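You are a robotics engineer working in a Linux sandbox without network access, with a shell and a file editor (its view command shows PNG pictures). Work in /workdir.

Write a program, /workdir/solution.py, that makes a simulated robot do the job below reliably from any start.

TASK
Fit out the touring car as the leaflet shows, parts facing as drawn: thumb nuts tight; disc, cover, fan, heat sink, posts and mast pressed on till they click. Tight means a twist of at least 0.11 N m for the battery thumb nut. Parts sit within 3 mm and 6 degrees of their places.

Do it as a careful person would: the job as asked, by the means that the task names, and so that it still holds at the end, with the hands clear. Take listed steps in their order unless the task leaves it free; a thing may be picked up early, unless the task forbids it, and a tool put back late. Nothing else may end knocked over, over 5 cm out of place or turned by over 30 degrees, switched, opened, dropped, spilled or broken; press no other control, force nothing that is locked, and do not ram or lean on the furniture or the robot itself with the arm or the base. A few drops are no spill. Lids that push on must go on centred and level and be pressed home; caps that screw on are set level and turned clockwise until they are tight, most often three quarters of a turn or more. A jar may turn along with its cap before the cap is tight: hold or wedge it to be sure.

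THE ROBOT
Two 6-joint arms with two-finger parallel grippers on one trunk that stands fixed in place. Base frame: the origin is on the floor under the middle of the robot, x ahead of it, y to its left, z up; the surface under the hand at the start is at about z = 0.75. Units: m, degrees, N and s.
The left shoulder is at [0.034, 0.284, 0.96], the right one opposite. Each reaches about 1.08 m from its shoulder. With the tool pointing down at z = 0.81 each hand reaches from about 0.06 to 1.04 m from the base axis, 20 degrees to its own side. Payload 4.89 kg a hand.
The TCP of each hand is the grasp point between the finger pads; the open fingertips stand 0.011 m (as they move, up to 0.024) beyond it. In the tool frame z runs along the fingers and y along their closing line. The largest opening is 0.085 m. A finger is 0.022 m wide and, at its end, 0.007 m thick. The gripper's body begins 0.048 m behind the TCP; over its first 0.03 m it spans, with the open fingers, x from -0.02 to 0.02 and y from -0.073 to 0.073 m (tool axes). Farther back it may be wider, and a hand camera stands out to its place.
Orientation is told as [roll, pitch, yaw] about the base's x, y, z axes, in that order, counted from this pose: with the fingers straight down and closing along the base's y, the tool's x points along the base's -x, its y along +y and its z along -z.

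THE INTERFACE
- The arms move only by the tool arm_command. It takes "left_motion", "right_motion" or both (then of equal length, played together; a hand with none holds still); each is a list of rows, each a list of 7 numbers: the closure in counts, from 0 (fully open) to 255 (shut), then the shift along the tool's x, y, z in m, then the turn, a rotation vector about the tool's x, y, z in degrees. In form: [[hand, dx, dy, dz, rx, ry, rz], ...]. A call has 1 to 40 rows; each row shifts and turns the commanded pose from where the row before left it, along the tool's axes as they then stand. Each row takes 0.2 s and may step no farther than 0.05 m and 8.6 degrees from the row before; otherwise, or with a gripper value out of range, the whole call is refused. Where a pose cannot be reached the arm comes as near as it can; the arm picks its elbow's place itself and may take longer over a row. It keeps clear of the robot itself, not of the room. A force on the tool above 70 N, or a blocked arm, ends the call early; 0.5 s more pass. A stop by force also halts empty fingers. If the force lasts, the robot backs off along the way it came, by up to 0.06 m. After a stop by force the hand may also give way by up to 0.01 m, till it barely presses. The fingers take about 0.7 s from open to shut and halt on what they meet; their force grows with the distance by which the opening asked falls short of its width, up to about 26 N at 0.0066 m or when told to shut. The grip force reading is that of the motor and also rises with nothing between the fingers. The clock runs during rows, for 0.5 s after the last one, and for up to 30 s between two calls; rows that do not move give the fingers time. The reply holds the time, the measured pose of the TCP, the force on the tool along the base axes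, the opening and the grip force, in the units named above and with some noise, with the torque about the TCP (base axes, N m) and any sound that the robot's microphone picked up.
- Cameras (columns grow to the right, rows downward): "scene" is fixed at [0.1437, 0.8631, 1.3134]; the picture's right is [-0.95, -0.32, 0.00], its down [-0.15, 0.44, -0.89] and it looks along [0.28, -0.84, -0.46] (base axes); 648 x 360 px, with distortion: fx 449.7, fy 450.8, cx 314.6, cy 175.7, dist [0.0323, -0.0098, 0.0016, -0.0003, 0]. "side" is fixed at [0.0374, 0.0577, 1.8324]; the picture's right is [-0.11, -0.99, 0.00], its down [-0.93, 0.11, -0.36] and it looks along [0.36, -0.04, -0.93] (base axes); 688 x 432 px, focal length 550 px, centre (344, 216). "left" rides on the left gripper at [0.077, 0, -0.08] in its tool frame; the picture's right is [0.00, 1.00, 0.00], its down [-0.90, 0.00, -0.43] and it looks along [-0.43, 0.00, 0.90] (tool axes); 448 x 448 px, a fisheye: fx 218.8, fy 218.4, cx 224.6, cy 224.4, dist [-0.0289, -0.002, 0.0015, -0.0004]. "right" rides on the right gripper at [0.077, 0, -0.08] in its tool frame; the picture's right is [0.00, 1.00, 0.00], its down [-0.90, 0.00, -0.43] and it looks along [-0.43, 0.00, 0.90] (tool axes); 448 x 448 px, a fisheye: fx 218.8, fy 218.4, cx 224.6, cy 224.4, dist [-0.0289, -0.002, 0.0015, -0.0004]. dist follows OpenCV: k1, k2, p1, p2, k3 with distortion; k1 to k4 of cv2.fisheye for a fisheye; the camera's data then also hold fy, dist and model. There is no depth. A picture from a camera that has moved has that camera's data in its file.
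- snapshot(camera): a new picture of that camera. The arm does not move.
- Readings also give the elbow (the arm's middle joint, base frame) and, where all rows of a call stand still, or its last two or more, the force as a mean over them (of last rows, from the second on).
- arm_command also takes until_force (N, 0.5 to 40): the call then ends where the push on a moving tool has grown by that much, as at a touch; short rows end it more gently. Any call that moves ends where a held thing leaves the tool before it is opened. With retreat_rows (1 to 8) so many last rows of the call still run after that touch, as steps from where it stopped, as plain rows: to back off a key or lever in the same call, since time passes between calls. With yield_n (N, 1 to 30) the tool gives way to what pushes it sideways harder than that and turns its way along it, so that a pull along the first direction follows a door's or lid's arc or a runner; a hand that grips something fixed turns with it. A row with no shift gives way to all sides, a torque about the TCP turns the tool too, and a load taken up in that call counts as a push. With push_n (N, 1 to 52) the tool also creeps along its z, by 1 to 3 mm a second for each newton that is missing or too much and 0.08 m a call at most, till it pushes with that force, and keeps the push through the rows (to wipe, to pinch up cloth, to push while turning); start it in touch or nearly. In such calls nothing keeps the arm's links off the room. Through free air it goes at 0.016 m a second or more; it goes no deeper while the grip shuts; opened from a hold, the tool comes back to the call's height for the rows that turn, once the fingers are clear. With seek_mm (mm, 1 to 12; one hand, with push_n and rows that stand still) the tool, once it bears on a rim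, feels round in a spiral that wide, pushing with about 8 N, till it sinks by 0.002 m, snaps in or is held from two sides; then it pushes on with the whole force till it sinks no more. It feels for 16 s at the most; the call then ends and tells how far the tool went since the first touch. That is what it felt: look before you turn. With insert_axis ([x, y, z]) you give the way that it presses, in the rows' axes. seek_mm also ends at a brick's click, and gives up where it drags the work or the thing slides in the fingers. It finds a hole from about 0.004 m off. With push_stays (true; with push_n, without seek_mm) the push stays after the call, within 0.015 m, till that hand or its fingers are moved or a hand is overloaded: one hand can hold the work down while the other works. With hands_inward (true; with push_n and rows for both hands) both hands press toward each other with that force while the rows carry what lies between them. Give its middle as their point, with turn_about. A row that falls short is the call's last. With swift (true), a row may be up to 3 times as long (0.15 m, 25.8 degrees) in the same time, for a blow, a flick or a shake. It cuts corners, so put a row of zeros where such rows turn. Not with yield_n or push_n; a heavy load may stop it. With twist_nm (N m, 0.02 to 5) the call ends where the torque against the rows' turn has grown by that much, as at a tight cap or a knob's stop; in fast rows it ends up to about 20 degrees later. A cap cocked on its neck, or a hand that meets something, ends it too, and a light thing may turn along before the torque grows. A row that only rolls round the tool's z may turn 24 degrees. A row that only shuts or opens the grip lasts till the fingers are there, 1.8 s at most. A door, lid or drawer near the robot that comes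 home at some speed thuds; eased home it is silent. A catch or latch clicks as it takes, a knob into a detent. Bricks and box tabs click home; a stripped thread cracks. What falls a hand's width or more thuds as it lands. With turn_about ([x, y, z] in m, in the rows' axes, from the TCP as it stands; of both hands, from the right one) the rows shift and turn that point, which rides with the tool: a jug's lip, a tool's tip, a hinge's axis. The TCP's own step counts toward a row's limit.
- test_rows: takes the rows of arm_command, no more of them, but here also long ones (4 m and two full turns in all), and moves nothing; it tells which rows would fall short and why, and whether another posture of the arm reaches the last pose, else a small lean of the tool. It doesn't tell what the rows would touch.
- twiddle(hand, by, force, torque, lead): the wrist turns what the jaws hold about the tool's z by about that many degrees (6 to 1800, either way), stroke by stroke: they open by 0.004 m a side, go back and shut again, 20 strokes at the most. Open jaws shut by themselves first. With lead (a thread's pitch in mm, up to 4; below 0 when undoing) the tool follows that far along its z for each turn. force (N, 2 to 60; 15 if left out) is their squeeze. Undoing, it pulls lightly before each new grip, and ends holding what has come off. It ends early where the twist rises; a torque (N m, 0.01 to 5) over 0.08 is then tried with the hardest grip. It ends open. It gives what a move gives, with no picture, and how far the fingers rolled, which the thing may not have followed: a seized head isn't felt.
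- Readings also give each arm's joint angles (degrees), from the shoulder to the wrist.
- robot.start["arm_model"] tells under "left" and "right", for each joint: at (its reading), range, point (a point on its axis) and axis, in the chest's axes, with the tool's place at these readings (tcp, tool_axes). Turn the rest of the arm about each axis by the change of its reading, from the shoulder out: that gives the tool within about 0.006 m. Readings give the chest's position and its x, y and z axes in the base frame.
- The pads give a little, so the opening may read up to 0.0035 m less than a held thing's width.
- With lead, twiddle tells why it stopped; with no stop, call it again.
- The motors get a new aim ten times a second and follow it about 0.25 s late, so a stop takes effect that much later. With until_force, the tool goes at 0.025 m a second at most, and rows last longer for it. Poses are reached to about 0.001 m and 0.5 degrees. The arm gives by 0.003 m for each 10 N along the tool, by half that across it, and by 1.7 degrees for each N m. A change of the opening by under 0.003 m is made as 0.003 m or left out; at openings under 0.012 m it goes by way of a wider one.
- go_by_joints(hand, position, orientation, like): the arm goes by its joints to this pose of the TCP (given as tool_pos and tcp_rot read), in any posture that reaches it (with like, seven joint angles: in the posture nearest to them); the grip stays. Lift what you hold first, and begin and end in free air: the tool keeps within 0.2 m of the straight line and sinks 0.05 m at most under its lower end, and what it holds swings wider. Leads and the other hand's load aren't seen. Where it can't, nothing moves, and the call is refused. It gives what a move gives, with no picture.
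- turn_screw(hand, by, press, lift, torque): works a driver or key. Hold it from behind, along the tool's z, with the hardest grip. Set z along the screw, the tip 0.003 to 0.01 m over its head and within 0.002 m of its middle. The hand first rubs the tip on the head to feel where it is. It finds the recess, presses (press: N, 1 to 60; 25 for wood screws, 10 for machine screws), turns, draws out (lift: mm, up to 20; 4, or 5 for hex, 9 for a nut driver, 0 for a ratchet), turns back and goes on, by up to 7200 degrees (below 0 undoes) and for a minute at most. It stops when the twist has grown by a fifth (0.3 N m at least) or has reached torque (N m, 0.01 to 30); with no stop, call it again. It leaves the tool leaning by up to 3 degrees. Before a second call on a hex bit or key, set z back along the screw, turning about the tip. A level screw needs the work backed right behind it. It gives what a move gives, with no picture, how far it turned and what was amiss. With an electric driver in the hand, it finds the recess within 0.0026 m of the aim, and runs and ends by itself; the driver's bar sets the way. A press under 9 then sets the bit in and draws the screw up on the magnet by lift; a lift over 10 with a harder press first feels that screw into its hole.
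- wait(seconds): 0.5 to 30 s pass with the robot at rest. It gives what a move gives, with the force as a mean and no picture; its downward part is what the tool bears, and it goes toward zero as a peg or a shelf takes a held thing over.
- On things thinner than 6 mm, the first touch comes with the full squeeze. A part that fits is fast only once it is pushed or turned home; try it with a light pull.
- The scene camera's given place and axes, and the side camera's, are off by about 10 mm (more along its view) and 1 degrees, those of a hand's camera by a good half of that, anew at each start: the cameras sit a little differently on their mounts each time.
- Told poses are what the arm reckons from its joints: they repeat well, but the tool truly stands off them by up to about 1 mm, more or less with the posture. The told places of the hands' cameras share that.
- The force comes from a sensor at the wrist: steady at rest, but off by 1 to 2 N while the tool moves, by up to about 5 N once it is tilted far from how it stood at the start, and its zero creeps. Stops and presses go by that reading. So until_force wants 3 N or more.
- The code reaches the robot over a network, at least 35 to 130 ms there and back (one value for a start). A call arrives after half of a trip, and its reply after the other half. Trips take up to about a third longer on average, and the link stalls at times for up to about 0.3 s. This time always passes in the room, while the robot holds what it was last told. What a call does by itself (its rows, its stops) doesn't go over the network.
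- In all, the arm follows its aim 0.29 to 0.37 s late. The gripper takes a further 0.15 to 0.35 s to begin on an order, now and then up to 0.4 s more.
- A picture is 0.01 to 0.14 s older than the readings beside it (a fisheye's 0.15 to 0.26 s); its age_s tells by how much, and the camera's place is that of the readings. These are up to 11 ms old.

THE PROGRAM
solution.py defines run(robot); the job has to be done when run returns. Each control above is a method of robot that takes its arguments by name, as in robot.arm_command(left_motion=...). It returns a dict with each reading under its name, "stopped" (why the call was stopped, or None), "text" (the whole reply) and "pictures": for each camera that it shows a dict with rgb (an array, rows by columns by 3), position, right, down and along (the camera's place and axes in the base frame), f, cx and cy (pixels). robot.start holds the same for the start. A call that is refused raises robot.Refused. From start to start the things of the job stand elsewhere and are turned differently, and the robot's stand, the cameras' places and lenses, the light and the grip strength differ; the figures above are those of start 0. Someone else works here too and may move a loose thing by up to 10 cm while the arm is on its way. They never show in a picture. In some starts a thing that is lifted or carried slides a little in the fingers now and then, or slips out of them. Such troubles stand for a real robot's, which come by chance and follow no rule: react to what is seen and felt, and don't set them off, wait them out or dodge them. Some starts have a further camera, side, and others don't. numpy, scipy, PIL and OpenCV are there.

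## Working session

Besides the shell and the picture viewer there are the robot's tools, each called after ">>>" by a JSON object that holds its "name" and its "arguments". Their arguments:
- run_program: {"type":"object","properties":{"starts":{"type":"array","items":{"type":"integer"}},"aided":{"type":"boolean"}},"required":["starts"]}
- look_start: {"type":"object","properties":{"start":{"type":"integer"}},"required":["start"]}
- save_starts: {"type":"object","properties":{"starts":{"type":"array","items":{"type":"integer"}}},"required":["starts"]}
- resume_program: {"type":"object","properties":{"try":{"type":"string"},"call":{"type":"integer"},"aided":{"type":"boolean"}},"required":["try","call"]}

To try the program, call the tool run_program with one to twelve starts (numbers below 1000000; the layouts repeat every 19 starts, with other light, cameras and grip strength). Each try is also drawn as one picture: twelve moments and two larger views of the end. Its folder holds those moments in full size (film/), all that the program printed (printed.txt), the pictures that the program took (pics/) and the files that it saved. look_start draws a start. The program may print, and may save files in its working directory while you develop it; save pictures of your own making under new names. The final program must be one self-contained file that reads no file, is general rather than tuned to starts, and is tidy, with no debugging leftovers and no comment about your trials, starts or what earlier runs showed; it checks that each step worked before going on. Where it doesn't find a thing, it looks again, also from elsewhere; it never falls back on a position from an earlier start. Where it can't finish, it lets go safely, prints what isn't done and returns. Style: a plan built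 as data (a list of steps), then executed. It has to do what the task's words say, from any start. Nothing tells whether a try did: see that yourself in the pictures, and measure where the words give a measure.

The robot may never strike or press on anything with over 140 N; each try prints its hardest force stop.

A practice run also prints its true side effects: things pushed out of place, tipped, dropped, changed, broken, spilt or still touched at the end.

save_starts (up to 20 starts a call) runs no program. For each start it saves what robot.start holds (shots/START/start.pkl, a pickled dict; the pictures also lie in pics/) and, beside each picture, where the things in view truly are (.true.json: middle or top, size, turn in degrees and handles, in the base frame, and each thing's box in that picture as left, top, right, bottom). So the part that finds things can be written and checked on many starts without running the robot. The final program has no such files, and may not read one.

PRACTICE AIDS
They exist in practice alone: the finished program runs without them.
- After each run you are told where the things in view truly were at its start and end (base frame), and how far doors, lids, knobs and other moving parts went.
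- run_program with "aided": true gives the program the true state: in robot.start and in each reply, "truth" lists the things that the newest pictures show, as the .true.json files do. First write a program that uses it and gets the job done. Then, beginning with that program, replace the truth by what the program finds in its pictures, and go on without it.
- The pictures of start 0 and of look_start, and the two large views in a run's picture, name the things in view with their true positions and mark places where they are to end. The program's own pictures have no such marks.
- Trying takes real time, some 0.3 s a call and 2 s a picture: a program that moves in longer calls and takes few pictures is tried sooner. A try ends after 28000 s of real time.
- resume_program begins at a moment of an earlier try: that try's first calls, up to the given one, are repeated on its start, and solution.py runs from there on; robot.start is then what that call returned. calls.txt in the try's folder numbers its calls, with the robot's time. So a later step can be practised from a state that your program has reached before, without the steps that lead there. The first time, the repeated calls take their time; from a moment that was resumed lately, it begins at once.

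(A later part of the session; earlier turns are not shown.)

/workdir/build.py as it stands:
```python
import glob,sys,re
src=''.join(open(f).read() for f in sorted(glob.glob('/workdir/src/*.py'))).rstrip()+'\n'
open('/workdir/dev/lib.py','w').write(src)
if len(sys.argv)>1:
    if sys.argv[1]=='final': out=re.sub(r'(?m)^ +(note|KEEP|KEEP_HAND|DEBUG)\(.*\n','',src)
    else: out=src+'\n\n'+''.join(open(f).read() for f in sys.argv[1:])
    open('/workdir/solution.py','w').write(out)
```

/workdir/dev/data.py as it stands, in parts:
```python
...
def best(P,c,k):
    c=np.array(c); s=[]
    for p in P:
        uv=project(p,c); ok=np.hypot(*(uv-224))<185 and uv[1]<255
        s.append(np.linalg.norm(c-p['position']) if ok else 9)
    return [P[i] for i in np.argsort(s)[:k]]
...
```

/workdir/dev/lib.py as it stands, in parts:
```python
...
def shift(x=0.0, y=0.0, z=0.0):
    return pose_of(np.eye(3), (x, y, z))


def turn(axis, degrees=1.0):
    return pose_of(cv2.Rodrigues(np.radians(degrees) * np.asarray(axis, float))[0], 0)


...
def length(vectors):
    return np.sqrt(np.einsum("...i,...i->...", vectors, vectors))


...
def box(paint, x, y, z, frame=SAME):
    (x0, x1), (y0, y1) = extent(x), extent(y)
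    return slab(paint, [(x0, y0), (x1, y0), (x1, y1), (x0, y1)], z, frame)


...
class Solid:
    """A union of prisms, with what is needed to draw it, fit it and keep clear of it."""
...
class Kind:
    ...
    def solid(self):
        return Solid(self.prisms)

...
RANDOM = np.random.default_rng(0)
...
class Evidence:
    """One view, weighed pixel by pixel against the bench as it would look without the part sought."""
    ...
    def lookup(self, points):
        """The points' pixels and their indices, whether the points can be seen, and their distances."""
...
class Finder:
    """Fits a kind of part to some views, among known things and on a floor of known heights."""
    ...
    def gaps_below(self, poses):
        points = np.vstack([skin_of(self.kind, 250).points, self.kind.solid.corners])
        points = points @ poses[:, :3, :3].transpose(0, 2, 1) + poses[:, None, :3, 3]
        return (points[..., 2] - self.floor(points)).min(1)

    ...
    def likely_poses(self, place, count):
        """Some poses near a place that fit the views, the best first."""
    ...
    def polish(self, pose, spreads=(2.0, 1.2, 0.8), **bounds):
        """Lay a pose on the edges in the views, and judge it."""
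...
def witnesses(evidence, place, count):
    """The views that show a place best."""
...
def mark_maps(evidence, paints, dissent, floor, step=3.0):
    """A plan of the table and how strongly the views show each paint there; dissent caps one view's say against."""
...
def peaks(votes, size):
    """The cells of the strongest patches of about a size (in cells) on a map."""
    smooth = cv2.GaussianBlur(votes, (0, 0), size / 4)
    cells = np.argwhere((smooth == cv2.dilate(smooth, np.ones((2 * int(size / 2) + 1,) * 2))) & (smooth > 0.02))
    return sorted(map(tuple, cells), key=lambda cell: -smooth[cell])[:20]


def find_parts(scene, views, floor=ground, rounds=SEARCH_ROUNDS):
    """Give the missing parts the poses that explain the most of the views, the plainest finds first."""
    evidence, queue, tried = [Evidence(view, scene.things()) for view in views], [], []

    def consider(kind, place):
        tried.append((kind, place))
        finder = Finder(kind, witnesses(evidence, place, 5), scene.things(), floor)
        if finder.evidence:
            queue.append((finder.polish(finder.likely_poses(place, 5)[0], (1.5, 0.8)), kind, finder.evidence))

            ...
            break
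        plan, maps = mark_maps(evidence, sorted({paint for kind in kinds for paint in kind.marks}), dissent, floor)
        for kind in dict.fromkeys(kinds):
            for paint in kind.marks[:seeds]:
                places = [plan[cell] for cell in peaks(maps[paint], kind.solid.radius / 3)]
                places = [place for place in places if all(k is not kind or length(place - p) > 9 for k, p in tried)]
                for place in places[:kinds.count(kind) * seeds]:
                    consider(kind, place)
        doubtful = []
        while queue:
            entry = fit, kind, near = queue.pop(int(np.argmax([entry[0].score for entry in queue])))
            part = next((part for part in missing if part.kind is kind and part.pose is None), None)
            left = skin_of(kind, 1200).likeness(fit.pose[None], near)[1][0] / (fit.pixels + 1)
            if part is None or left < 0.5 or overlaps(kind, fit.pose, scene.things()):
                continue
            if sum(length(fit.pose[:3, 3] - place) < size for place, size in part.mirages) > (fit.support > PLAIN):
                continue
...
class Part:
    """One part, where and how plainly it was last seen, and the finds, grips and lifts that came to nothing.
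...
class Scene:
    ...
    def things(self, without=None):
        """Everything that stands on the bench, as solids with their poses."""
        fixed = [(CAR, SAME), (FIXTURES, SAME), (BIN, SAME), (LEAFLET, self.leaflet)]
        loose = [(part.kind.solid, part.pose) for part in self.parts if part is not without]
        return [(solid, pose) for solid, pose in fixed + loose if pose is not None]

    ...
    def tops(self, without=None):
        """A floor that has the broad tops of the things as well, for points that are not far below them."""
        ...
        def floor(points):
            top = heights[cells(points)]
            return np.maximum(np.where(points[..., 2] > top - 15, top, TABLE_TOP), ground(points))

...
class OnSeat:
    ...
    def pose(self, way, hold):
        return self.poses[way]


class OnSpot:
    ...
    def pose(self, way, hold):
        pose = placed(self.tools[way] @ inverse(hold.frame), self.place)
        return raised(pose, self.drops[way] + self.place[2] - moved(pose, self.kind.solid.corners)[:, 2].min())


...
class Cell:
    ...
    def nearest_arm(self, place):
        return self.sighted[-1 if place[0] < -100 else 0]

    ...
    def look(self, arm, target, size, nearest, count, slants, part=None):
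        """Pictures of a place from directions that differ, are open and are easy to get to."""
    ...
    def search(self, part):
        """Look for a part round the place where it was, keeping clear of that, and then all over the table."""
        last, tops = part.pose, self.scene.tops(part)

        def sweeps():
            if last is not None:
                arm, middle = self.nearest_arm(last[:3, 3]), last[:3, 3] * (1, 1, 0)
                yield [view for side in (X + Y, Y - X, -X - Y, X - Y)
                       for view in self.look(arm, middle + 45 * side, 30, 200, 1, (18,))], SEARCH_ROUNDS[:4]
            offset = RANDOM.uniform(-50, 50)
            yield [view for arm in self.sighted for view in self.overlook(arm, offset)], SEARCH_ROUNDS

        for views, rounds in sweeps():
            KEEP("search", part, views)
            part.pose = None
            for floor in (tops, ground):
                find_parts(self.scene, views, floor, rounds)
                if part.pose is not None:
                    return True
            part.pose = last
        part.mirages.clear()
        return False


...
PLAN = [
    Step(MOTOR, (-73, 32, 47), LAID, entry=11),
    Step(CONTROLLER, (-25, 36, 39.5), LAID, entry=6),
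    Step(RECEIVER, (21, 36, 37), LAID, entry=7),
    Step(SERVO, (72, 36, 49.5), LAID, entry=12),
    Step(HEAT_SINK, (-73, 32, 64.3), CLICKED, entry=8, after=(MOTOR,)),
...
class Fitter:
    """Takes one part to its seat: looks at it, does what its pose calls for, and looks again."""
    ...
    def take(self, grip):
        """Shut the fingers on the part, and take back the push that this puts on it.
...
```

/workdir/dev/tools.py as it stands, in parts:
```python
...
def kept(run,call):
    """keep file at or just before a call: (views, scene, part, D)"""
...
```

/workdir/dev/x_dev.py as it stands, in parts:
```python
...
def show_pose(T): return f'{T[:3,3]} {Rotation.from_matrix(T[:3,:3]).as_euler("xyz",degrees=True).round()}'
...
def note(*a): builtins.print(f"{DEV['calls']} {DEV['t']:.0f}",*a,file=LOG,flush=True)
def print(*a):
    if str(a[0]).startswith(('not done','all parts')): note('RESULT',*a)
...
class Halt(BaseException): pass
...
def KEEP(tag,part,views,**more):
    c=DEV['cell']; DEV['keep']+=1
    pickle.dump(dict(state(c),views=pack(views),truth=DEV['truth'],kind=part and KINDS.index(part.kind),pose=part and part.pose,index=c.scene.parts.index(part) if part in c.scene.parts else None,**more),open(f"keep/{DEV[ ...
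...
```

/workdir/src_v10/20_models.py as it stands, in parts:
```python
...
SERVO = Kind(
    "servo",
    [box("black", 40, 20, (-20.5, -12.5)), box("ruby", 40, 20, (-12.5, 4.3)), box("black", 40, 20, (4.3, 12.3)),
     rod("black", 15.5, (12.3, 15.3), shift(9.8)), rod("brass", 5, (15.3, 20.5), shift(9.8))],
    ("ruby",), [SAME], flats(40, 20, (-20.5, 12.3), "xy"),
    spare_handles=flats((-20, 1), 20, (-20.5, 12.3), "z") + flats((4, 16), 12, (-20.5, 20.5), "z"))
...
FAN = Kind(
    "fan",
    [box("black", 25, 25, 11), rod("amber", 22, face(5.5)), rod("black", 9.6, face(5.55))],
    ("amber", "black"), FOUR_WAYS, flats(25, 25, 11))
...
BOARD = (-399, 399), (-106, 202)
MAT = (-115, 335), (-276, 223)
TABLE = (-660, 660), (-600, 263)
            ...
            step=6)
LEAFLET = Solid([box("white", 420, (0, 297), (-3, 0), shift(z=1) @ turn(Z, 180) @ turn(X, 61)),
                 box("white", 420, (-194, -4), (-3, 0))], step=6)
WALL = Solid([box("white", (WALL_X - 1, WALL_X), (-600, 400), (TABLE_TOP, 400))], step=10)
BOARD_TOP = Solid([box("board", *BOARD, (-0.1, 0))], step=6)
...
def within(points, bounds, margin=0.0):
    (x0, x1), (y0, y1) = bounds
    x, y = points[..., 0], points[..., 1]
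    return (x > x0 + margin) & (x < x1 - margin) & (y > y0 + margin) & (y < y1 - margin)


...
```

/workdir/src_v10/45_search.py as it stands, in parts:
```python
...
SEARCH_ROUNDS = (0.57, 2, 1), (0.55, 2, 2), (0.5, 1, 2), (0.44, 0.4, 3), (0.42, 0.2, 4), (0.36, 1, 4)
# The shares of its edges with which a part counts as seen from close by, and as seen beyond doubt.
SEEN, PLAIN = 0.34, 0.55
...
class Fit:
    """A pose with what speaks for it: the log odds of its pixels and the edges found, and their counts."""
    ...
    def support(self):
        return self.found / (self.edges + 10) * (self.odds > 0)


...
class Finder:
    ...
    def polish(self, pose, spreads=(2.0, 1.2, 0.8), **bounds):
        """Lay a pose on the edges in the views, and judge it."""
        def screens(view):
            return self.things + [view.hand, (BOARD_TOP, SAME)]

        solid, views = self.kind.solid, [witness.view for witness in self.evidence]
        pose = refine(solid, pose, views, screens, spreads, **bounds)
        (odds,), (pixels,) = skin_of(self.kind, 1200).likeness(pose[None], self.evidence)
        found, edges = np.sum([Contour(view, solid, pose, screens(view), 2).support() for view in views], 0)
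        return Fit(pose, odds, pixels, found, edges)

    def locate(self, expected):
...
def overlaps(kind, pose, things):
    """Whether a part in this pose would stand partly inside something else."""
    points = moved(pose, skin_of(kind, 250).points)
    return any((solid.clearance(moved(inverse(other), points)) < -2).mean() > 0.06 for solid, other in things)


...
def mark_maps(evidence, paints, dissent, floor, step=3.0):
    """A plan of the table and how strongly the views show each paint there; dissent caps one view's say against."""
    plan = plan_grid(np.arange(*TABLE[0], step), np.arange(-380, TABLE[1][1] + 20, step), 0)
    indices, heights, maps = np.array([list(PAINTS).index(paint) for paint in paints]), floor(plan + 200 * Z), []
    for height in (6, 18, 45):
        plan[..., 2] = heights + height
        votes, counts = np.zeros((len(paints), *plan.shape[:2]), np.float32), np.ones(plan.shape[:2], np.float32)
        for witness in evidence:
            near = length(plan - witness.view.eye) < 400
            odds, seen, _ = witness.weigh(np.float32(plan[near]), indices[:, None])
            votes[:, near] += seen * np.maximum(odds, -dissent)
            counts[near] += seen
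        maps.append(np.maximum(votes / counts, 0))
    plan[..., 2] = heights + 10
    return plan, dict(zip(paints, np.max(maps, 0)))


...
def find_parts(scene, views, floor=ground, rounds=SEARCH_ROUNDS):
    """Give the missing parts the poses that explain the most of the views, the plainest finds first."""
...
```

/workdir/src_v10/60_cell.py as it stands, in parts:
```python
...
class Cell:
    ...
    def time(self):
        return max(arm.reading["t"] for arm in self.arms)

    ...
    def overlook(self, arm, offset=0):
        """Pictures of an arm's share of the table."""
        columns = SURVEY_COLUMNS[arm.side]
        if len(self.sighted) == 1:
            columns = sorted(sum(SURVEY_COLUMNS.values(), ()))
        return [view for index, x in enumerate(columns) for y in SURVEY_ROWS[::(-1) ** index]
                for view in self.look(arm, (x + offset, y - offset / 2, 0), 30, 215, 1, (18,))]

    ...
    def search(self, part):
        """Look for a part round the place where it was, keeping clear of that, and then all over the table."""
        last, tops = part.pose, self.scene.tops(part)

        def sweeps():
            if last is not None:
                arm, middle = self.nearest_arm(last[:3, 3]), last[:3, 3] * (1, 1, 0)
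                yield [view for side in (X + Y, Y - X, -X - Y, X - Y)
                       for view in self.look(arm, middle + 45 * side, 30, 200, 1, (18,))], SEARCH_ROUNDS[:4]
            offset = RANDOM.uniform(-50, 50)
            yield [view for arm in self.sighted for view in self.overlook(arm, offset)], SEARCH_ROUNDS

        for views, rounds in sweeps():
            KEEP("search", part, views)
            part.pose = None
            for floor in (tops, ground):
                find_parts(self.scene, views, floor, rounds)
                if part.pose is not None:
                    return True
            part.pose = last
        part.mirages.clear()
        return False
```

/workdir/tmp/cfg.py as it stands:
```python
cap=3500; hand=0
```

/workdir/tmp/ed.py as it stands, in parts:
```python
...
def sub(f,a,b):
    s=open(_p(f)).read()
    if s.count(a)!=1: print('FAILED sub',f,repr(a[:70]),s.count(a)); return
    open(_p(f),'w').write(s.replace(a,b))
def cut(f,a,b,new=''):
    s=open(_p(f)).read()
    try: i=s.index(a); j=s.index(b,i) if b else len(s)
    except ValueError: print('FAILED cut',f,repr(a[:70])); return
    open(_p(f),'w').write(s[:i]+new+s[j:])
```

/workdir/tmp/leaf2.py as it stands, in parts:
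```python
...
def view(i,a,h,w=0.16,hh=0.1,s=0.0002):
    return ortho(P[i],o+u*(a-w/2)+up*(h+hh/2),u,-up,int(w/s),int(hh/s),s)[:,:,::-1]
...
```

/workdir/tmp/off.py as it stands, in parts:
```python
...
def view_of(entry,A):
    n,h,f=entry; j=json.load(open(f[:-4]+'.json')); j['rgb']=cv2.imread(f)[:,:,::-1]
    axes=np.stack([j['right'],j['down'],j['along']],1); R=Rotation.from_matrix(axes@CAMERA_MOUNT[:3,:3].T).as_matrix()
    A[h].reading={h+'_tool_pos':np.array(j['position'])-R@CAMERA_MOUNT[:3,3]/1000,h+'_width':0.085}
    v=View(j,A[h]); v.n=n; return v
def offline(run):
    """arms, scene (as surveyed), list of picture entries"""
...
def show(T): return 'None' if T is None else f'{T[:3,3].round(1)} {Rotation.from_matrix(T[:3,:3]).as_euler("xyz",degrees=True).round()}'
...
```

```bash
cd /workdir; grep -n -A6 'def within' src/*.py; PYTHONPATH=tmp python3 - <<'E'
from ed import *
sub('20_models.py','''LEAFLET = Solid([box("white", 420, (0, 297), (-3, 0), shift(z=1) @ turn(Z, 180) @ turn(X, 61)),
                 box("white", 420, (-194, -4), (-3, 0))], step=6)
''','''SHEET = shift(z=1) @ turn(Z, 180) @ turn(X, 61)
LEAFLET = Solid([box("white", 420, (0, 297), (-3, 0), SHEET), box("white", 420, (-194, -4), (-3, 0))], step=6)
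BEHIND_LEAFLET = Solid([box("white", 420, (0, 297), (-80, -3), SHEET)], step=20)
''')
sub('45_search.py','''# The shares of its edges with which''','''THOROUGH_ROUNDS = (1, 2, 8), (1, 1, 6), (0.55, 0.2, 8), (0.48, 1, 0), (0.42, 1, 0), (0.36, 1, 0)
# The shares of its edges with which''')
sub('45_search.py','''        return self.found / (self.edges + 10) * (self.odds > 0)
''','''        """The share of the edges that are found, if the colours agree. These say less on the dark mat."""
        on_mat = within(self.pose[:3, 3], MAT) and not within(self.pose[:3, 3], BOARD)
        agreement = np.clip(1 + self.odds / (self.pixels + 1), 0, 1) if on_mat else self.odds > 0
        return self.found / (self.edges + 10) * agreement
''')
sub('45_search.py','''        """Lay a pose on the edges in the views, and judge it."""''','''        """Lay a pose on the edges in the views, and judge it. One that is sunk in the leaflet fits a drawing."""''')
sub('45_search.py','''        return Fit(pose, odds, pixels, found, edges)
''','''        drawn = overlaps(self.kind, pose, [(BEHIND_LEAFLET, at) for thing, at in self.things if thing is LEAFLET])
        return Fit(pose, odds, pixels, 0 if drawn else found, edges)
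''')
sub('45_search.py','np.arange(-380, TABLE[1][1] + 20, step)','np.arange(-320, TABLE[1][1] + 20, step)')
sub('60_cell.py','''        """Look for a part round the place where it was, keeping clear of that, and then all over the table."""''','''        """Look for a part round the place where it was, keeping clear of that, and then all over the table."""''')
sub('60_cell.py','''            if last is not None:
                arm, middle''','''            if last is not None and len(part.mirages) < 2:
                arm, middle''')
sub('60_cell.py','''self.overlook(arm, offset)], SEARCH_ROUNDS
''','''self.overlook(arm, offset)], THOROUGH_ROUNDS
''')
E
cat > tmp/surv.py <<'E'
from off import *
import time,re
# survey again with the current code, compare with the cached survey; then each kind searched alone
for run in sys.argv[1:]:
    A,S,P=offline(run); rest=[e for e in P if e[0]>0]
    V=[view_of(e,A) for h,n in(('left',18),('right',15)) for e in [e for e in rest if e[1]==h][:n]]
    S2=Scene([Part(s.kind) for s in PLAN],S.leaflet); t=time.time(); find_parts(S2,V); bad=[]
    for p in S2.parts:
        d=min([length(p.place-q.place) for q in S.parts if q.kind is p.kind and q.pose is not None and p.pose is not None],default=999)
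        if d>4: bad.append(f'{p.kind.name} {show(p.pose)}')
    print(run,f'{time.time()-t:.0f}s','differs:',bad,flush=True)
    for kind in (FAN,SERVO):
        p=next(p for p in S2.parts if p.kind is kind); old=p.pose; p.pose=None; t=time.time(); find_parts(S2,V[6:18]+V[24:],S2.tops(p),THOROUGH_ROUNDS)
        print('   ',kind.name,show(old),'->',show(p.pose),f'{time.time()-t:.0f}s',flush=True); p.pose=old
E
timeout 560 ./all2 tmp/surv.py "035_4010 033_4009" "033_4001 035_4015"
```

```text
src/20_models.py:244:def within(points, bounds, margin=0.0):
src/20_models.py-245-    (x0, x1), (y0, y1) = bounds
src/20_models.py-246-    x, y = points[..., 0], points[..., 1]
src/20_models.py-247-    return (x > x0 + margin) & (x < x1 - margin) & (y > y0 + margin) & (y < y1 - margin)
src/20_models.py-248-
src/20_models.py-249-
src/20_models.py-250-def ground(points):
035_4010 26s differs: ['fan [ 308.1 -126.    -4.2] [96. -0. -0.]']
    fan [ 308.1 -126.    -4.2] [96. -0. -0.] -> [ 283.7 -120.8   17.6] [-67. -29. -13.] 16s
    servo [204.1  97.7  21. ] [ -0.  -0. -14.] -> [204.   97.7  21.1] [ -0.   0. -13.] 11s
033_4009 21s differs: []
    fan [185.  -90.8   4.2] [ 1. -0. 39.] -> [185.  -90.8   4.2] [ 1. -0. 39.] 12s
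    servo [ 217.9 -146.2    4.9] [-0. -0. 58.] -> [ 217.7 -146.1    4.6] [ 0. -1. 58.] 11s
033_4001 27s differs: []
    fan [ 309.8 -144.5  -11.4] [  3.   3. -43.] -> [ 309.8 -144.5  -11.4] [  3.   3. -43.] 15s
    servo [ 124.9 -127.     4.4] [ -2.   2. 167.] -> [ 124.4 -127.5    5.9] [ -3.   0. 168.] 12s
left agreement 0.74 bench [592.88  74.96 765.71]
right agreement 0.76 bench [593.25  75.04 765.45]
035_4015 19s differs: []
    fan [345.2  67.6   5. ] [-1.  1. -0.] -> [345.2  67.6   4.8] [-2.  1. -0.] 14s
    servo [297.3  35.6  21. ] [-1.  0. 28.] -> [297.3  35.6  21. ] [-1.  0. 28.] 11s
```

```bash
cd /workdir; cat > dev/x_forget.py <<'E'
_fit2=Fitter.fit
def fit2(self):
    i=PLAN.index(self.step)
    if i>5: raise Halt()
    if i not in (1,3,5): return True
    if i>1: note('  forgot',self.part.pose is not None and show_pose(self.part.pose)); self.part.pose=None
    return _fit2(self)
Fitter.fit=fit2
E
echo "cap=1500; hand=0" > tmp/cfg.py; python3 build.py dev/x_dev.py dev/x_forget.py
```

```text
(no output)
```

>>> {"name": "run_program", "arguments": {"starts": [4010,4001]}}

```text
start 4010: the program ran to its end; ended at 1261 s after 865 calls; force stops 0; side effects: none; picture: runs/036_start4010/film.png
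truly, at the start (base frame, m): car servo middle [0.495, 0.229, 0.786], turned -103.0 degrees; car receiver middle [0.713, 0.211, 0.766], turned 14.0 degrees; car speed controller middle [0.719, 0.283, 0.76], turned -102.0 degrees; car motor middle [0.556, -0.407, 0.768], turned 104.0 degrees; race battery middle [0.552, -0.197, 0.778], turned 28.0 degrees; battery strap middle [0.433, -0.1, 0.772], turned -90.0 degrees; foam bumper middle [0.425, 0.175, 0.775], turned 0.0 degrees; bumper plate middle [0.495, -0.004, 0.772], turned 13.0 degrees; lap transponder middle [0.493, -0.286, 0.772], turned 101.0 degrees; servo disc middle [0.58, 0.234, 0.77], turned 103.0 degrees; receiver cover middle [0.614, 0.304, 0.772], turned 66.0 degrees; cooling fan middle [0.72, 0.333, 0.762], turned 90.0 degrees; motor heat sink middle [0.657, -0.378, 0.767], turned -124.0 degrees; battery thumb nut middle [0.468, -0.17, 0.771], turned 103.0 degrees; battery thumb nut middle [0.348, -0.009, 0.755], turned -8.0 degrees; body shell post middle [0.49, 0.358, 0.773], turned -11.0 degrees
truly, at the end (base frame, m): car servo middle [0.557, 0.097, 0.815], turned -90.0 degrees; car receiver middle [0.713, 0.211, 0.766], turned 14.0 degrees; car speed controller middle [0.557, 0.0, 0.805], turned 90.0 degrees; car motor middle [0.556, -0.407, 0.768], turned 104.0 degrees; race battery middle [0.552, -0.197, 0.778], turned 28.0 degrees; battery strap middle [0.433, -0.1, 0.772], turned -90.0 degrees; foam bumper middle [0.425, 0.175, 0.775], turned 0.0 degrees; bumper plate middle [0.495, -0.004, 0.772], turned 13.0 degrees; lap transponder middle [0.493, -0.286, 0.772], turned 101.0 degrees; servo disc middle [0.58, 0.234, 0.77], turned 103.0 degrees; receiver cover middle [0.614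, 0.304, 0.772], turned 66.0 degrees; cooling fan middle [0.557, 0.0, 0.819], turned -180.0 degrees; motor heat sink middle [0.657, -0.378, 0.766], turned -123.0 degrees; battery thumb nut middle [0.468, -0.17, 0.771], turned 103.0 degrees; battery thumb nut middle [0.348, -0.009, 0.755], turned -8.0 degrees; body shell post middle [0.49, 0.358, 0.773], turned -11.0 degrees

start 4001: the program ran to its end; ended at 703 s after 489 calls; force stops 0; side effects: none; picture: runs/036_start4001/film.png
truly, at the start (base frame, m): car servo middle [0.671, 0.2, 0.77], turned 78.0 degrees; car receiver middle [0.321, 0.363, 0.758], turned -20.0 degrees; car speed controller middle [0.662, 0.128, 0.769], turned -91.0 degrees; car motor middle [0.635, -0.36, 0.768], turned 55.0 degrees; race battery middle [0.489, -0.276, 0.778], turned -91.0 degrees; battery strap middle [0.359, -0.199, 0.772], turned -87.0 degrees; foam bumper middle [0.381, 0.24, 0.775], turned 88.0 degrees; bumper plate middle [0.429, 0.082, 0.772], turned -56.0 degrees; lap transponder middle [0.399, -0.297, 0.772], turned -4.0 degrees; servo disc middle [0.424, 0.153, 0.77], turned 55.0 degrees; receiver cover middle [0.661, 0.307, 0.767], turned 69.0 degrees; cooling fan middle [0.688, 0.385, 0.755], turned 137.0 degrees; motor heat sink middle [0.324, -0.077, 0.766], turned 37.0 degrees; battery thumb nut middle [0.468, -0.127, 0.771], turned -115.0 degrees; battery thumb nut middle [0.31, 0.011, 0.755], turned -88.0 degrees; body shell post middle [0.457, 0.313, 0.773], turned 18.0 degrees
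truly, at the end (base frame, m): car servo middle [0.507, 0.147, 0.815], turned -90.0 degrees; car receiver middle [0.321, 0.363, 0.758], turned -20.0 degrees; car speed controller middle [0.507, 0.05, 0.805], turned -90.0 degrees; car motor middle [0.635, -0.36, 0.768], turned 55.0 degrees; race battery middle [0.489, -0.276, 0.778], turned -91.0 degrees; battery strap middle [0.359, -0.199, 0.772], turned -87.0 degrees; foam bumper middle [0.381, 0.24, 0.775], turned 88.0 degrees; bumper plate middle [0.429, 0.082, 0.772], turned -56.0 degrees; lap transponder middle [0.399, -0.297, 0.772], turned -4.0 degrees; servo disc middle [0.424, 0.153, 0.77], turned 55.0 degrees; receiver cover middle [0.661, 0.307, 0.767], turned 69.0 degrees; cooling fan middle [0.507, 0.05, 0.819], turned 90.0 degrees; motor heat sink middle [0.324, -0.077, 0.766], turned 37.0 degrees; battery thumb nut middle [0.468, -0.127, 0.771], turned -115.0 degrees; battery thumb nut middle [0.31, 0.011, 0.755], turned -88.0 degrees; body shell post middle [0.457, 0.313, 0.773], turned 18.0 degrees
```

```bash
cd /workdir; cut -c1-150 runs/036_start4010/log.txt; cut -c1-150 runs/036_start4001/log.txt
```

```text
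56 57 left agreement 0.77 glare [np.float64(0.0), np.float64(0.00013950892857142856)]
103 117 right agreement 0.77 glare [np.float64(0.0), np.float64(0.00013950892857142856)]
103 117 missing []
103 117 motor
103 117 speed controller
114 167   seen 0.57 odds 0.7 [ 257.2 -126.4   -5.4] [ -0.   0. -12.]
114 167   misfit 325.6 -44.9 12.0 
120 167   grip left seats=True c5.2 0/0 w34+7/4 to [-25.   36.   39.5] [0. 0. 0.]
126 180   took: left 0.5 width 34.0/34.0 0.6 f41.8
131 194       > until_force=4 z=70.9 F=[-0. -0. -1.] w=32.0 TOUCH 
131 194   at [-0.1  0.   7.4] w32.0 f41.8
132 201       > push_n=10 seek_mm=3 z=66.5 F=[-1.  2.  1.] w=32.0 it sank and bears again, or is held from two sides 
132 201   at [-0.7  0.8  3. ]
135 206       > until_force=4 z=66.3 F=[-1.  0.  0.] w=32.0 TOUCH 
135 206   at [-0.3  0.   2.8] w32.0 f42.0
136 212       > push_n=10 seek_mm=6 z=66.8 F=[ 1. -0.  1.] w=32.0 it sank and bears again, or is held from two sides 
136 212   at [-0.   1.4  3.3]
141 225       > until_force=3 z=21.0 F=[ 0. -0.  1.] w=32.0 TOUCH 
141 225   down: left 2.6
143 230   TROUBLE it did not go in 
154 245   seen 0.60 odds 0.7 [ 256.8 -127.1   -5.7] [  0.  -1. 168.]
154 245   misfit 325.7 -45.2 12.4 
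160 245   grip left seats=True c5.3 1/0 w34+10/4 to [-25.   36.   39.5] [  0.   0. 180.]
167 264   took: left 1.8 width 32.0/34.0 3.2 f41.4
173 280       > until_force=4 z=71.6 F=[-2.  0.  0.] w=32.0 TOUCH 
173 280   at [-0.3 -0.1  6. ] w32.0 f41.4
174 288       > push_n=10 seek_mm=3 z=66.2 F=[0. 2. 2.] w=32.0 it sank and bears again, or is held from two sides 
174 288   at [-0.6  1.5  0.7]
186 304   near 0.54 515 free 0.59 578
186 304   seen 0.59 odds 0.6 [-25.4  36.8  39.9] [ -1.   1. 180.]
186 304   misfit 0.9 0.4 1.1 
186 304 receiver
186 304 servo
186 304   forgot [204.   97.9  21.2] [  0.   0. -13.]
262 398   seen 0.51 odds 2.4 [204.2  98.6  21.4] [  1.   0. -14.]
262 398   misfit 146.3 -28.1 14.1 
268 398   grip left seats=True c0.1 1/0 w20+10/10 to [72.  36.  49.5] [0. 0. 0.]
274 409   took: left 0.5 width 20.0/20.0 0.0 f42.3
279 422       > until_force=4 z=68.2 F=[-0.  0.  1.] w=20.0 TOUCH 
279 422   at [-0.3  0.1  0.8] w20.0 f41.7
291 440   near 0.56 560 free 0.56 589
291 440   seen 0.56 odds 0.8 [71.9 35.6 49.8] [-1. -0. -0.]
291 440   misfit 0.4 0.3 1.3 
291 440 heat sink
291 440 fan
291 440   forgot [ 308.4 -124.9   -3.1] [-78.  -1.  -1.]
367 541   seen 0.21 odds 0.4 [157.2  10.8  73.9] [-163.    3.   -2.]
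455 667   seen 0.20 odds 0.4 [148.3  61.   11.7] [ 172.  -21. -179.]
520 734   TROUBLE it cannot be made out 
531 782   seen 0.12 odds 0.8 [163.1  53.5  19.1] [-127.  -55.  169.]
552 809   seen 0.00 odds -0.3 [200.3  11.8  38.8] [ 132.  -85. -132.]
626 899   seen 0.39 odds 1.3 [-142.8   29.7    3.8] [-130.   21.   45.]
626 899   misfit 118.0 -49.0 126.5 
626 899   TROUBLE the right hand has no room to grip it 
638 933   seen 0.33 odds 1.3 [-138.6   24.6    9. ] [173.  -3.  59.]
638 933   misfit 114.2 -43.8 172.5 
638 933   TROUBLE the left hand has no room to grip it 
664 982   seen 0.20 odds 1.8 [104.9  74.7   4.9] [-176.   -2.    2.]
740 1083   seen 0.21 odds 0.4 [159.4  15.8  42.9] [-178.   -3.   88.]
805 1148   TROUBLE it cannot be made out 
816 1184   seen 0.44 odds 0.4 [ 308.5 -127.3   -3.3] [90.  0.  0.]
816 1184   misfit 371.3 -56.1 89.6 
822 1184   grip left seats=False c3.9 45/30 w25+10/10 to [340.   34.    8.8] [15.  0. 90.]
828 1198   took: left 0.4 width 25.2/25.0 -0.2 f41.6
832 1210   down: left 0.7
844 1228   seen 0.69 odds 2.2 [338.9  34.9   5.9] [ 0. -0.  1.]
844 1228   misfit 363.9 -46.9 0.5 
850 1228   grip left seats=True c1.0 0/0 w25+10/10 to [-25.   36.   52.8] [ 0.  0. 90.]
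856 1239   took: left 0.5 width 24.8/25.0 0.1 f41.9
861 1253       > until_force=4 z=77.3 F=[0. 0. 1.] w=24.8 TOUCH 
861 1253   at [0.3 0.2 1.1] w24.8 f41.4
862 1255       > push_n=28 z=75.9 F=[-6.  4. 27.] w=24.8  snap
863 1256       > push_n=2 z=76.1 F=[-0.  1.  3.] w=24.8  
865 1261 cover
865 1261 halted
865 1261 end cpu 226 ['331556', '216380']
56 60 left agreement 0.70 glare [np.float64(0.0), np.float64(0.0007075095663265306)]
103 121 right agreement 0.78 glare [np.float64(0.0), np.float64(0.0007075095663265306)]
103 121 missing []
103 121 motor
103 121 speed controller
114 171   seen 0.50 odds 0.9 [  52.9 -119.6    3.1] [44.  0. -0.]
114 171   misfit 174.0 -36.4 44.0 
120 171   grip left seats=False c1.6 14/30 w34+10/10 to [310.  -56.   10.8] [ 0.  0. -0.]
126 187   took: left 0.6 width 34.0/34.0 0.2 f38.7
130 200       > until_force=3 z=29.0 F=[ 2. -0.  0.] w=34.0 TOUCH 
130 200   down: left 0.9
142 215   seen 0.49 odds 2.7 [310.3 -56.2  11.1] [-0.  0.  1.]
142 215   misfit 347.8 -28.4 0.6 
148 215   grip left seats=True c0.7 0/0 w32+10/10 to [-25.   36.   39.5] [0. 0. 0.]
154 226   took: left 0.5 width 31.8/32.0 0.4 f39.4
159 240       > until_force=4 z=61.1 F=[-0.  0.  2.] w=31.8 TOUCH 
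159 240   at [-0.1  0.1  0.7] w31.8 f38.7
171 257   near 0.55 205 free 0.55 198
171 257   seen 0.55 odds 0.2 [-25.3  36.2  40.4] [-0.  0.  0.]
171 257   misfit 0.3 0.9 0.3 
171 257 receiver
171 257 servo
171 257   forgot [ 125.2 -127.1    3.9] [  3.  -2. -13.]
247 355   seen 0.32 odds 0.3 [ 125.9 -128.4    5.5] [ -0.   1. 168.]
324 441   TROUBLE it cannot be made out 
335 484   seen 0.34 odds 0.0 [ 124.8 -126.9    0.4] [-171.   -1.  -12.]
335 484   misfit 171.3 -49.1 171.0 
341 484   grip left seats=False c36.4 9/0 w40+10/10 to [310.  -56.   20.8] [180.   0.  -0.]
347 499   took: left 0.7 width 40.0/40.0 0.8 f38.1
351 510   down: left 0.7
363 526   seen 0.44 odds 2.5 [310.1 -60.7  20.6] [   0.   -2. -179.]
363 526   misfit 257.0 -28.9 178.8 
369 526   grip left seats=True c0.2 2/0 w20+10/10 to [72.  36.  49.5] [0. 0. 0.]
375 537   took: left 1.0 width 20.0/20.0 -0.1 f38.7
380 554       > until_force=4 z=68.4 F=[ 0. -1.  2.] w=20.0 TOUCH 
380 554   at [0.1 0.2 1. ] w20.0 f38.3
392 571   near 0.48 255 free 0.49 277
392 571   seen 0.48 odds 0.6 [71.9 36.  49.9] [ 1. -0.  1.]
392 571   misfit 0.1 0.4 1.3 
392 571 heat sink
392 571 fan
392 571   forgot [ 310.  -144.5  -11.9] [  3.   3. -43.]
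468 669   seen 0.50 odds 0.9 [ 309.9 -145.1  -10.1] [ 0. -1. 48.]
468 669   misfit 380.7 -62.9 42.4 
474 669   grip left seats=True c1.1 1/0 w25+10/10 to [-25.   36.   52.8] [  0.   0. -90.]
480 680   took: left 0.4 width 24.8/25.0 0.3 f38.9
485 695       > until_force=4 z=78.2 F=[-0. -1.  2.] w=24.8 TOUCH 
485 695   at [ 0.7 -0.7  1.5] w24.8 f38.5
486 697       > push_n=28 z=76.7 F=[-7.  2. 29.] w=24.8  snap
487 699       > push_n=2 z=76.9 F=[-1. -1.  2.] w=24.8  
489 703 cover
489 703 halted
489 703 end cpu 115 ['331524', '209936']
```

```bash
cd /workdir; ls runs/036_start4010/keep | grep search | tr '\n' ' '; ls runs/036_start4001/keep | grep search | tr '\n' ' '; cat tmp/t1.py | head -30; cat tmp/kv.py | head -20; ls runs/0*/keep | grep -c search
```

```text
0251_search.pkl 0356_search.pkl 0379_search.pkl 0444_search.pkl 0520_search.pkl 0543_search.pkl 0617_search.pkl 0653_search.pkl 0729_search.pkl 0805_search.pkl 0236_search.pkl 0259_search.pkl 0324_search.pkl 0457_search.pkl from fake import *
import lib; lib.note=lambda *a:None
def cell_at(run,call):
    V,S,p,D=kept(run,call); c=Cell(FakeRobot(run),S)
    for a in c.arms: a.base,a.mount=D['arms'][a.side]
    for a in c.arms[::-1]: c.park(a)
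    T=logged_pose(run,int(D['file'][-14:-10]))
    if T is not None: p.pose=T
    return c,p
def seat_of(st): return OnSeat(st.kind,st.seat,st.joint.resting+np.linspace(0,st.early,3 if st.early else 1))
if __name__=='__main__':
  for x in sys.argv[1:]:
    run,call=x.split(':'); c,p=cell_at(run,call); st=[s for s in PLAN if s.kind is p.kind][0]; pl=c.planners[c.nearest_arm(p.place)]
    t=time.time(); g=find_grip(pl,p,seat_of(st),0); t1=time.time()
    if g is None: print(x,'NONE'); continue
    w=pl.way_out(p,g)
    print(x,p.kind.name,p.place.round(),'seats',g.seats,'c%.1f'%g.cost,g.leads_on,show_pose(g.goal),'out',[tuple((o-g.take)[:3,3].round().astype(int).tolist()) for o in w[::-3][::-1]],'lean %.0f'%slant(g.take[:3,2]),'%.1f %.1f'%(t1-t,time.time()-t1))
from tools import *
# kv.py run:call ... [-n no dots] [-sSIZE]
rows=[]; size=None; dots='-n' not in sys.argv; row=[]
for a in sys.argv[1:]:
    if a.startswith('-s'): size=float(a[2:])
for a in sys.argv[1:]:
    if a[0]=='-': continue
    run,call=a.split(':'); V,S,p,D=kept(run,call); T=logged_pose(run,call); T=p.pose if T is None else T
    for v in V[:3]:
        im=overlay(v,[(p.kind.solid,T)],T[:3,3],size or 2*p.kind.solid.radius+30,n=240,screens=S.things(p)+[v.hand],dots=dots)
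        cv2.putText(im,a,(2,12),0,.4,(0,255,255)); row.append(im)
sheet([row[i:i+6] for i in range(0,len(row),6)],'tmp/o.png')
148
```

```bash
cd /workdir; cat > tmp/cand2.py <<'E'
from tools import *
import lib,time
for a in sys.argv[1:]:
    run,call=a.split(':'); V,S,part,D=kept(run,call); kind=part.kind; true=shift(308,-127,-4) if kind is FAN else shift(125,-127,5)
    part.pose=None; th=S.things(); ev=[Evidence(v,th) for v in V]; tried=[]; out=[]; floor=S.tops(part); t=time.time()
    for dissent,seeds in((2,8),(1,6),(0.2,8)):
        plan,maps=mark_maps(ev,kind.marks,dissent,floor)
        for paint in kind.marks:
            pl=[plan[c] for c in peaks(maps[paint],kind.solid.radius/3)]
            for p in [p for p in pl if all(length(p-q)>9 for q in tried)][:seeds]:
                tried.append(p); F=Finder(kind,witnesses(ev,p,5),th,floor)
                if not F.evidence: continue
                f=F.polish(F.likely_poses(p,5)[0],(1.5,0.8))
                tag='TRUE' if length((f.pose-true)[:3,3])<6 else 'near' if length((f.pose-true)[:3,3])<25 else 'ovl' if overlaps(kind,f.pose,th) else 'MIR'
                out.append((f.support,f.odds/(f.pixels+1),tag,len(tried),f.pose[:3,3].round(),f.edges,f.score,F.gaps_below(f.pose[None])[0]))
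    print(a,len(V),len(tried),'nearest seed',min(length((p-true[:3,3])[:2]) for p in tried).round(),f'{time.time()-t:.0f}s')
    for s,o,tag,n,p,e,sc,g in sorted(out,key=lambda r:-r[0]):
        if tag in('TRUE','near') or s>0.35 and tag!='ovl': print(f'   {tag:5}{s:.2f} {o:5.2f} #{n} {p} e{e:.0f} score {sc:.0f} gap {g:.0f}',flush=True)
E
timeout 560 ./all2 tmp/cand2.py "036_4010:356 036_4010:444 036_4010:520" "036_4010:617 036_4010:729 036_4010:805"
```

```text
036_4010:356 21 41 nearest seed 9.0 13s
   TRUE 0.53 -0.01 #30 [ 308. -126.   -4.] e240 score 61 gap -1
   MIR  0.43  0.11 #41 [-97. -55.  63.] e26 score 10 gap 16
   TRUE 0.41 -0.21 #19 [ 309. -125.   -3.] e223 score 30 gap -0
   MIR  0.36  0.37 #27 [150.   0.  78.] e142 score 4 gap -15
036_4010:444 21 41 nearest seed 147.0 14s
036_4010:520 21 42 nearest seed 113.0 13s
   MIR  0.36  0.05 #42 [-147.   27.   14.] e92 score -12 gap -1
036_4010:617 21 39 nearest seed 9.0 13s
   TRUE 0.46 -0.12 #20 [ 309. -125.   -3.] e223 score 36 gap -0
   near 0.24 -0.36 #33 [ 309. -117.    9.] e182 score -51 gap 11
036_4010:729 21 41 nearest seed 123.0 14s
   MIR  0.43  0.78 #10 [151.  44.  44.] e57 score 32 gap -8
036_4010:805 21 42 nearest seed 6.0 15s
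   TRUE 0.58  0.23 #30 [ 308. -127.   -3.] e237 score 104 gap 0
   MIR  0.39  0.02 #6 [100.  33.  67.] e144 score -14 gap 10
   near 0.19 -0.43 #22 [ 313. -117.    7.] e207 score -89 gap 8
```

```bash
cd /workdir; cat > tmp/cand3.py <<'E'
from tools import *
import lib,time
def peaks2(votes,size):
    smooth=cv2.GaussianBlur(votes,(0,0),size/4)
    cells=np.argwhere((smooth==cv2.dilate(smooth,np.ones((2*int(size/2)+1,)*2)))&(smooth>0.005))
    return [(c,smooth[c]) for c in sorted(map(tuple,cells),key=lambda c:-smooth[c])]
ims=[]
for a in sys.argv[1:]:
    run,call=a.split(':'); V,S,part,D=kept(run,call); kind=part.kind; true=np.array([308,-127,-4]) if kind is FAN else np.array([125,-127,5])
    part.pose=None; th=S.things(); ev=[Evidence(v,th) for v in V]; floor=S.tops(part); line=[]
    for dissent in(2,1,0.2):
        plan,maps=mark_maps(ev,kind.marks,dissent,floor)
        for paint in kind.marks:
            pl=peaks2(maps[paint],kind.solid.radius/3)
            line.append(f'{dissent}{paint[0]}:'+str([(i,round(float(s),2)) for i,(c,s) in enumerate(pl) if length((plan[c]-true)[:2])<20])+f'/{len(pl)}')
    print(a,*line,flush=True)
    # novelty: how unusual the pixels are, and how much edge there is
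    heights=floor(plan+200*Z); best=[]
    for what in ('odd','edge'):
        M=[]
        for h in (6,18):
            plan[...,2]=heights+h; votes=np.zeros(plan.shape[:2],np.float32); counts=np.ones(plan.shape[:2],np.float32)
            for w in ev:
                near=length(plan-w.view.eye)<400; _,index,seen,_=w.lookup(np.float32(plan[near]))
                val=np.clip(-np.log(w.usual.take(index))-5,0,5) if what=='odd' else w.ridges.max(0).take(index)/60
                votes[near]+=seen*val; counts[near]+=seen
            M.append(votes/counts)
        M=np.max(M,0); pl=peaks2(M,kind.solid.radius/3)
        print('   ',what,[(i,round(float(s),2)) for i,(c,s) in enumerate(pl) if length((plan[c]-true)[:2])<20],len(pl))
        best.append(np.uint8(np.clip(M.T*80,0,255)))
    ims.append(np.hstack(best))
cv2.imwrite('tmp/o.png',np.vstack(ims))
E
./py tmp/cand3.py 036_4010:356 036_4010:444 036_4010:520 036_4010:729 036_4001:236
```

```text
036_4010:356 2a:[(34, 0.07)]/59 2b:[(22, 0.29), (40, 0.2)]/174 1a:[(24, 0.17)]/76 1b:[(23, 0.29), (42, 0.2)]/190 0.2a:[(13, 0.4), (15, 0.38)]/135 0.2b:[(24, 0.31), (41, 0.24)]/240
    odd [(55, 1.31), (94, 1.02)] 299
    edge [(35, 2.39)] 391
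036_4010:444 2a:[]/56 2b:[(80, 0.16)]/185 1a:[(74, 0.01)]/77 1b:[(88, 0.16)]/202 0.2a:[(73, 0.07)]/129 0.2b:[(96, 0.19)]/269
    odd [(177, 0.49)] 326
    edge [(193, 1.78), (194, 1.77)] 427
036_4010:520 2a:[(49, 0.04)]/75 2b:[(48, 0.19)]/172 1a:[(44, 0.09)]/82 1b:[(49, 0.19)]/179 0.2a:[(35, 0.23)]/113 0.2b:[(55, 0.21)]/250
    odd [] 299
    edge [(172, 1.82)] 360
036_4010:729 2a:[]/55 2b:[(19, 0.32)]/190 1a:[(46, 0.05)]/72 1b:[(20, 0.32)]/204 0.2a:[(29, 0.18)]/111 0.2b:[(30, 0.33)]/249
    odd [(152, 0.67)] 346
    edge [] 377
036_4001:236 2r:[(2, 0.92)]/31 1r:[(2, 1.07)]/34 0.2r:[(2, 1.26)]/49
    odd [(19, 1.52)] 110
    edge [(26, 2.04)] 142
```

View /workdir/tmp/o.png

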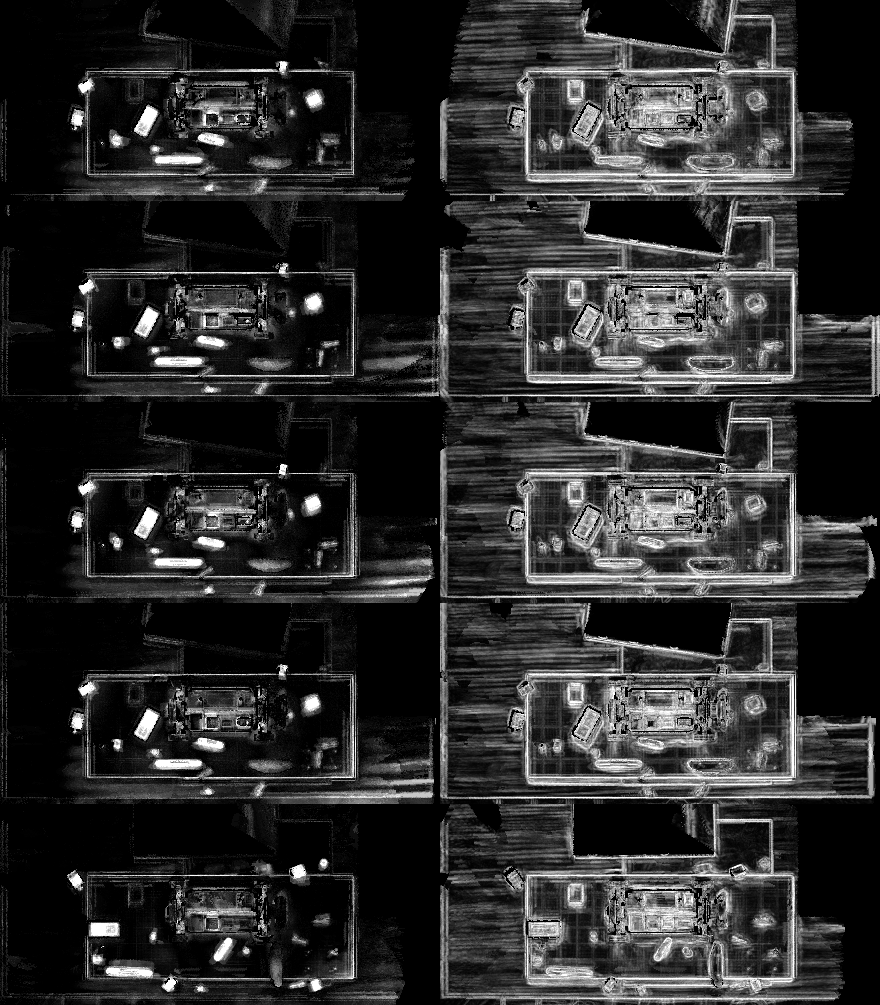

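```bash
cd /workdir; PYTHONPATH=tmp python3 - <<'E'
from ed import *
sub('45_search.py','key=lambda cell: -smooth[cell])[:20]','key=lambda cell: -smooth[cell])[:60]')
sub('45_search.py','THOROUGH_ROUNDS = (1, 2, 8), (1, 1, 6), (0.55, 0.2, 8),','THOROUGH_ROUNDS = (1, 2, 8), (1, 1, 8), (0.55, 0.2, 14),')
sub('45_search.py','def find_parts(scene, views, floor=ground, rounds=SEARCH_ROUNDS):','def find_parts(scene, views, floors=(ground,), rounds=SEARCH_ROUNDS):')
cut('45_search.py','    def consider(kind, place):','        doubtful = []','''    def consider(kind, place, floor):
        tried.append((kind, place))
        finder = Finder(kind, witnesses(evidence, place, 5), scene.things(), floor)
        if finder.evidence:
            queue.append((finder.polish(finder.likely_poses(place, 5)[0], (1.5, 0.8)), kind, finder.evidence))

    def sow(kinds, floor, dissent, seeds):
        plan, maps = mark_maps(evidence, sorted({paint for kind in kinds for paint in kind.marks}), dissent, floor)
        for kind in dict.fromkeys(kinds):
            for paint in kind.marks[:seeds]:
                places = [plan[cell] for cell in peaks(maps[paint], kind.solid.radius / 3)]
                places = [place for place in places if all(k is not kind or length(place - p) > 9 for k, p in tried)]
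                for place in places[:kinds.count(kind) * seeds]:
                    consider(kind, place, floor)

    for least, dissent, seeds in rounds:
        missing = [part for part in scene.parts if part.pose is None]
        for floor in floors if missing and seeds else ():
            sow([part.kind for part in missing], floor, dissent, seeds)
''')
cut('60_cell.py','        def sweeps():','        part.mirages.clear()','''        def sweeps():
            if last is not None and len(part.mirages) < 2:
                arm, middle = self.nearest_arm(last[:3, 3]), last[:3, 3] * (1, 1, 0)
                near = [view for side in (X + Y, Y - X, -X - Y, X - Y)
                        for view in self.look(arm, middle + 45 * side, 30, 200, 1, (18,))]
                yield near, (tops,), SEARCH_ROUNDS[:4]
                yield near, (ground,), SEARCH_ROUNDS[:4]
            offset = RANDOM.uniform(-50, 50)
            yield [view for arm in self.sighted for view in self.overlook(arm, offset)], (ground, tops), THOROUGH_ROUNDS

        for views, floors, rounds in sweeps():
            KEEP("search", part, views)
            part.pose = None
            find_parts(self.scene, views, floors, rounds)
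            if part.pose is not None:
                return True
            part.pose = last
''')
E
sed -n '/^def find_parts/,$p' src/45_search.py; cat > tmp/cand4.py <<'E'
from tools import *
import lib,time
for a in sys.argv[1:]:
    run,call=a.split(':'); V,S,part,D=kept(run,call); out=[]
    for i in range(2):
        part.pose=None; t=time.time(); find_parts(S,V,(ground,S.tops(part)),THOROUGH_ROUNDS); out.append(f'{None if part.pose is None else part.place.round()} {time.time()-t:.0f}s')
    print(a,part.kind.name,out,flush=True)
E
timeout 570 ./all2 tmp/cand4.py "036_4010:356 036_4010:444 036_4010:520 036_4001:236" "036_4010:617 036_4010:729 036_4010:805 036_4001:457"
```

```text
def find_parts(scene, views, floors=(ground,), rounds=SEARCH_ROUNDS):
    """Give the missing parts the poses that explain the most of the views, the plainest finds first."""
    evidence, queue, tried = [Evidence(view, scene.things()) for view in views], [], []

    def consider(kind, place, floor):
        tried.append((kind, place))
        finder = Finder(kind, witnesses(evidence, place, 5), scene.things(), floor)
        if finder.evidence:
            queue.append((finder.polish(finder.likely_poses(place, 5)[0], (1.5, 0.8)), kind, finder.evidence))

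    def sow(kinds, floor, dissent, seeds):
        plan, maps = mark_maps(evidence, sorted({paint for kind in kinds for paint in kind.marks}), dissent, floor)
        for kind in dict.fromkeys(kinds):
            for paint in kind.marks[:seeds]:
                places = [plan[cell] for cell in peaks(maps[paint], kind.solid.radius / 3)]
                places = [place for place in places if all(k is not kind or length(place - p) > 9 for k, p in tried)]
                for place in places[:kinds.count(kind) * seeds]:
                    consider(kind, place, floor)

    for least, dissent, seeds in rounds:
        missing = [part for part in scene.parts if part.pose is None]
        for floor in floors if missing and seeds else ():
            sow([part.kind for part in missing], floor, dissent, seeds)
        doubtful = []
        while queue:
            entry = fit, kind, near = queue.pop(int(np.argmax([entry[0].score for entry in queue])))
            part = next((part for part in missing if part.kind is kind and part.pose is None), None)
            left = skin_of(kind, 1200).likeness(fit.pose[None], near)[1][0] / (fit.pixels + 1)
            if part is None or left < 0.5 or overlaps(kind, fit.pose, scene.things()):
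                continue
            if sum(length(fit.pose[:3, 3] - place) < size for place, size in part.mirages) > (fit.support > PLAIN):
                continue
            if fit.support < least - part.faintness:
                doubtful.append(entry)
                continue
            part.pose = nearest_like(kind, fit.pose, SAME)
            for witness in evidence:
                witness.set_aside(kind.solid, fit.pose)
        queue += doubtful
036_4010:356 fan ['[ 308. -126.   -4.] 38s', '[-99.  19.  72.] 39s']
036_4010:444 fan ['[-406.  -25.   -2.] 39s', '[-406.  -37.   -5.] 38s']
036_4010:520 fan ['[-132.  -83.  102.] 37s', '[ 308. -127.   -4.] 33s']
036_4001:236 servo ['[ 123. -128.    4.] 20s', '[ 125. -128.    5.] 21s']
036_4010:617 fan ['[65.  7. 64.] 39s', '[ 309. -125.   -3.] 40s']
036_4010:729 fan ['[ 308. -127.   -4.] 40s', '[ 308. -127.   -4.] 39s']
036_4010:805 fan ['[ 308. -127.   -3.] 38s', '[ 308. -127.   -3.] 34s']
036_4001:457 fan ['[ 310. -145.  -12.] 34s', '[ 310. -145.  -12.] 33s']
```

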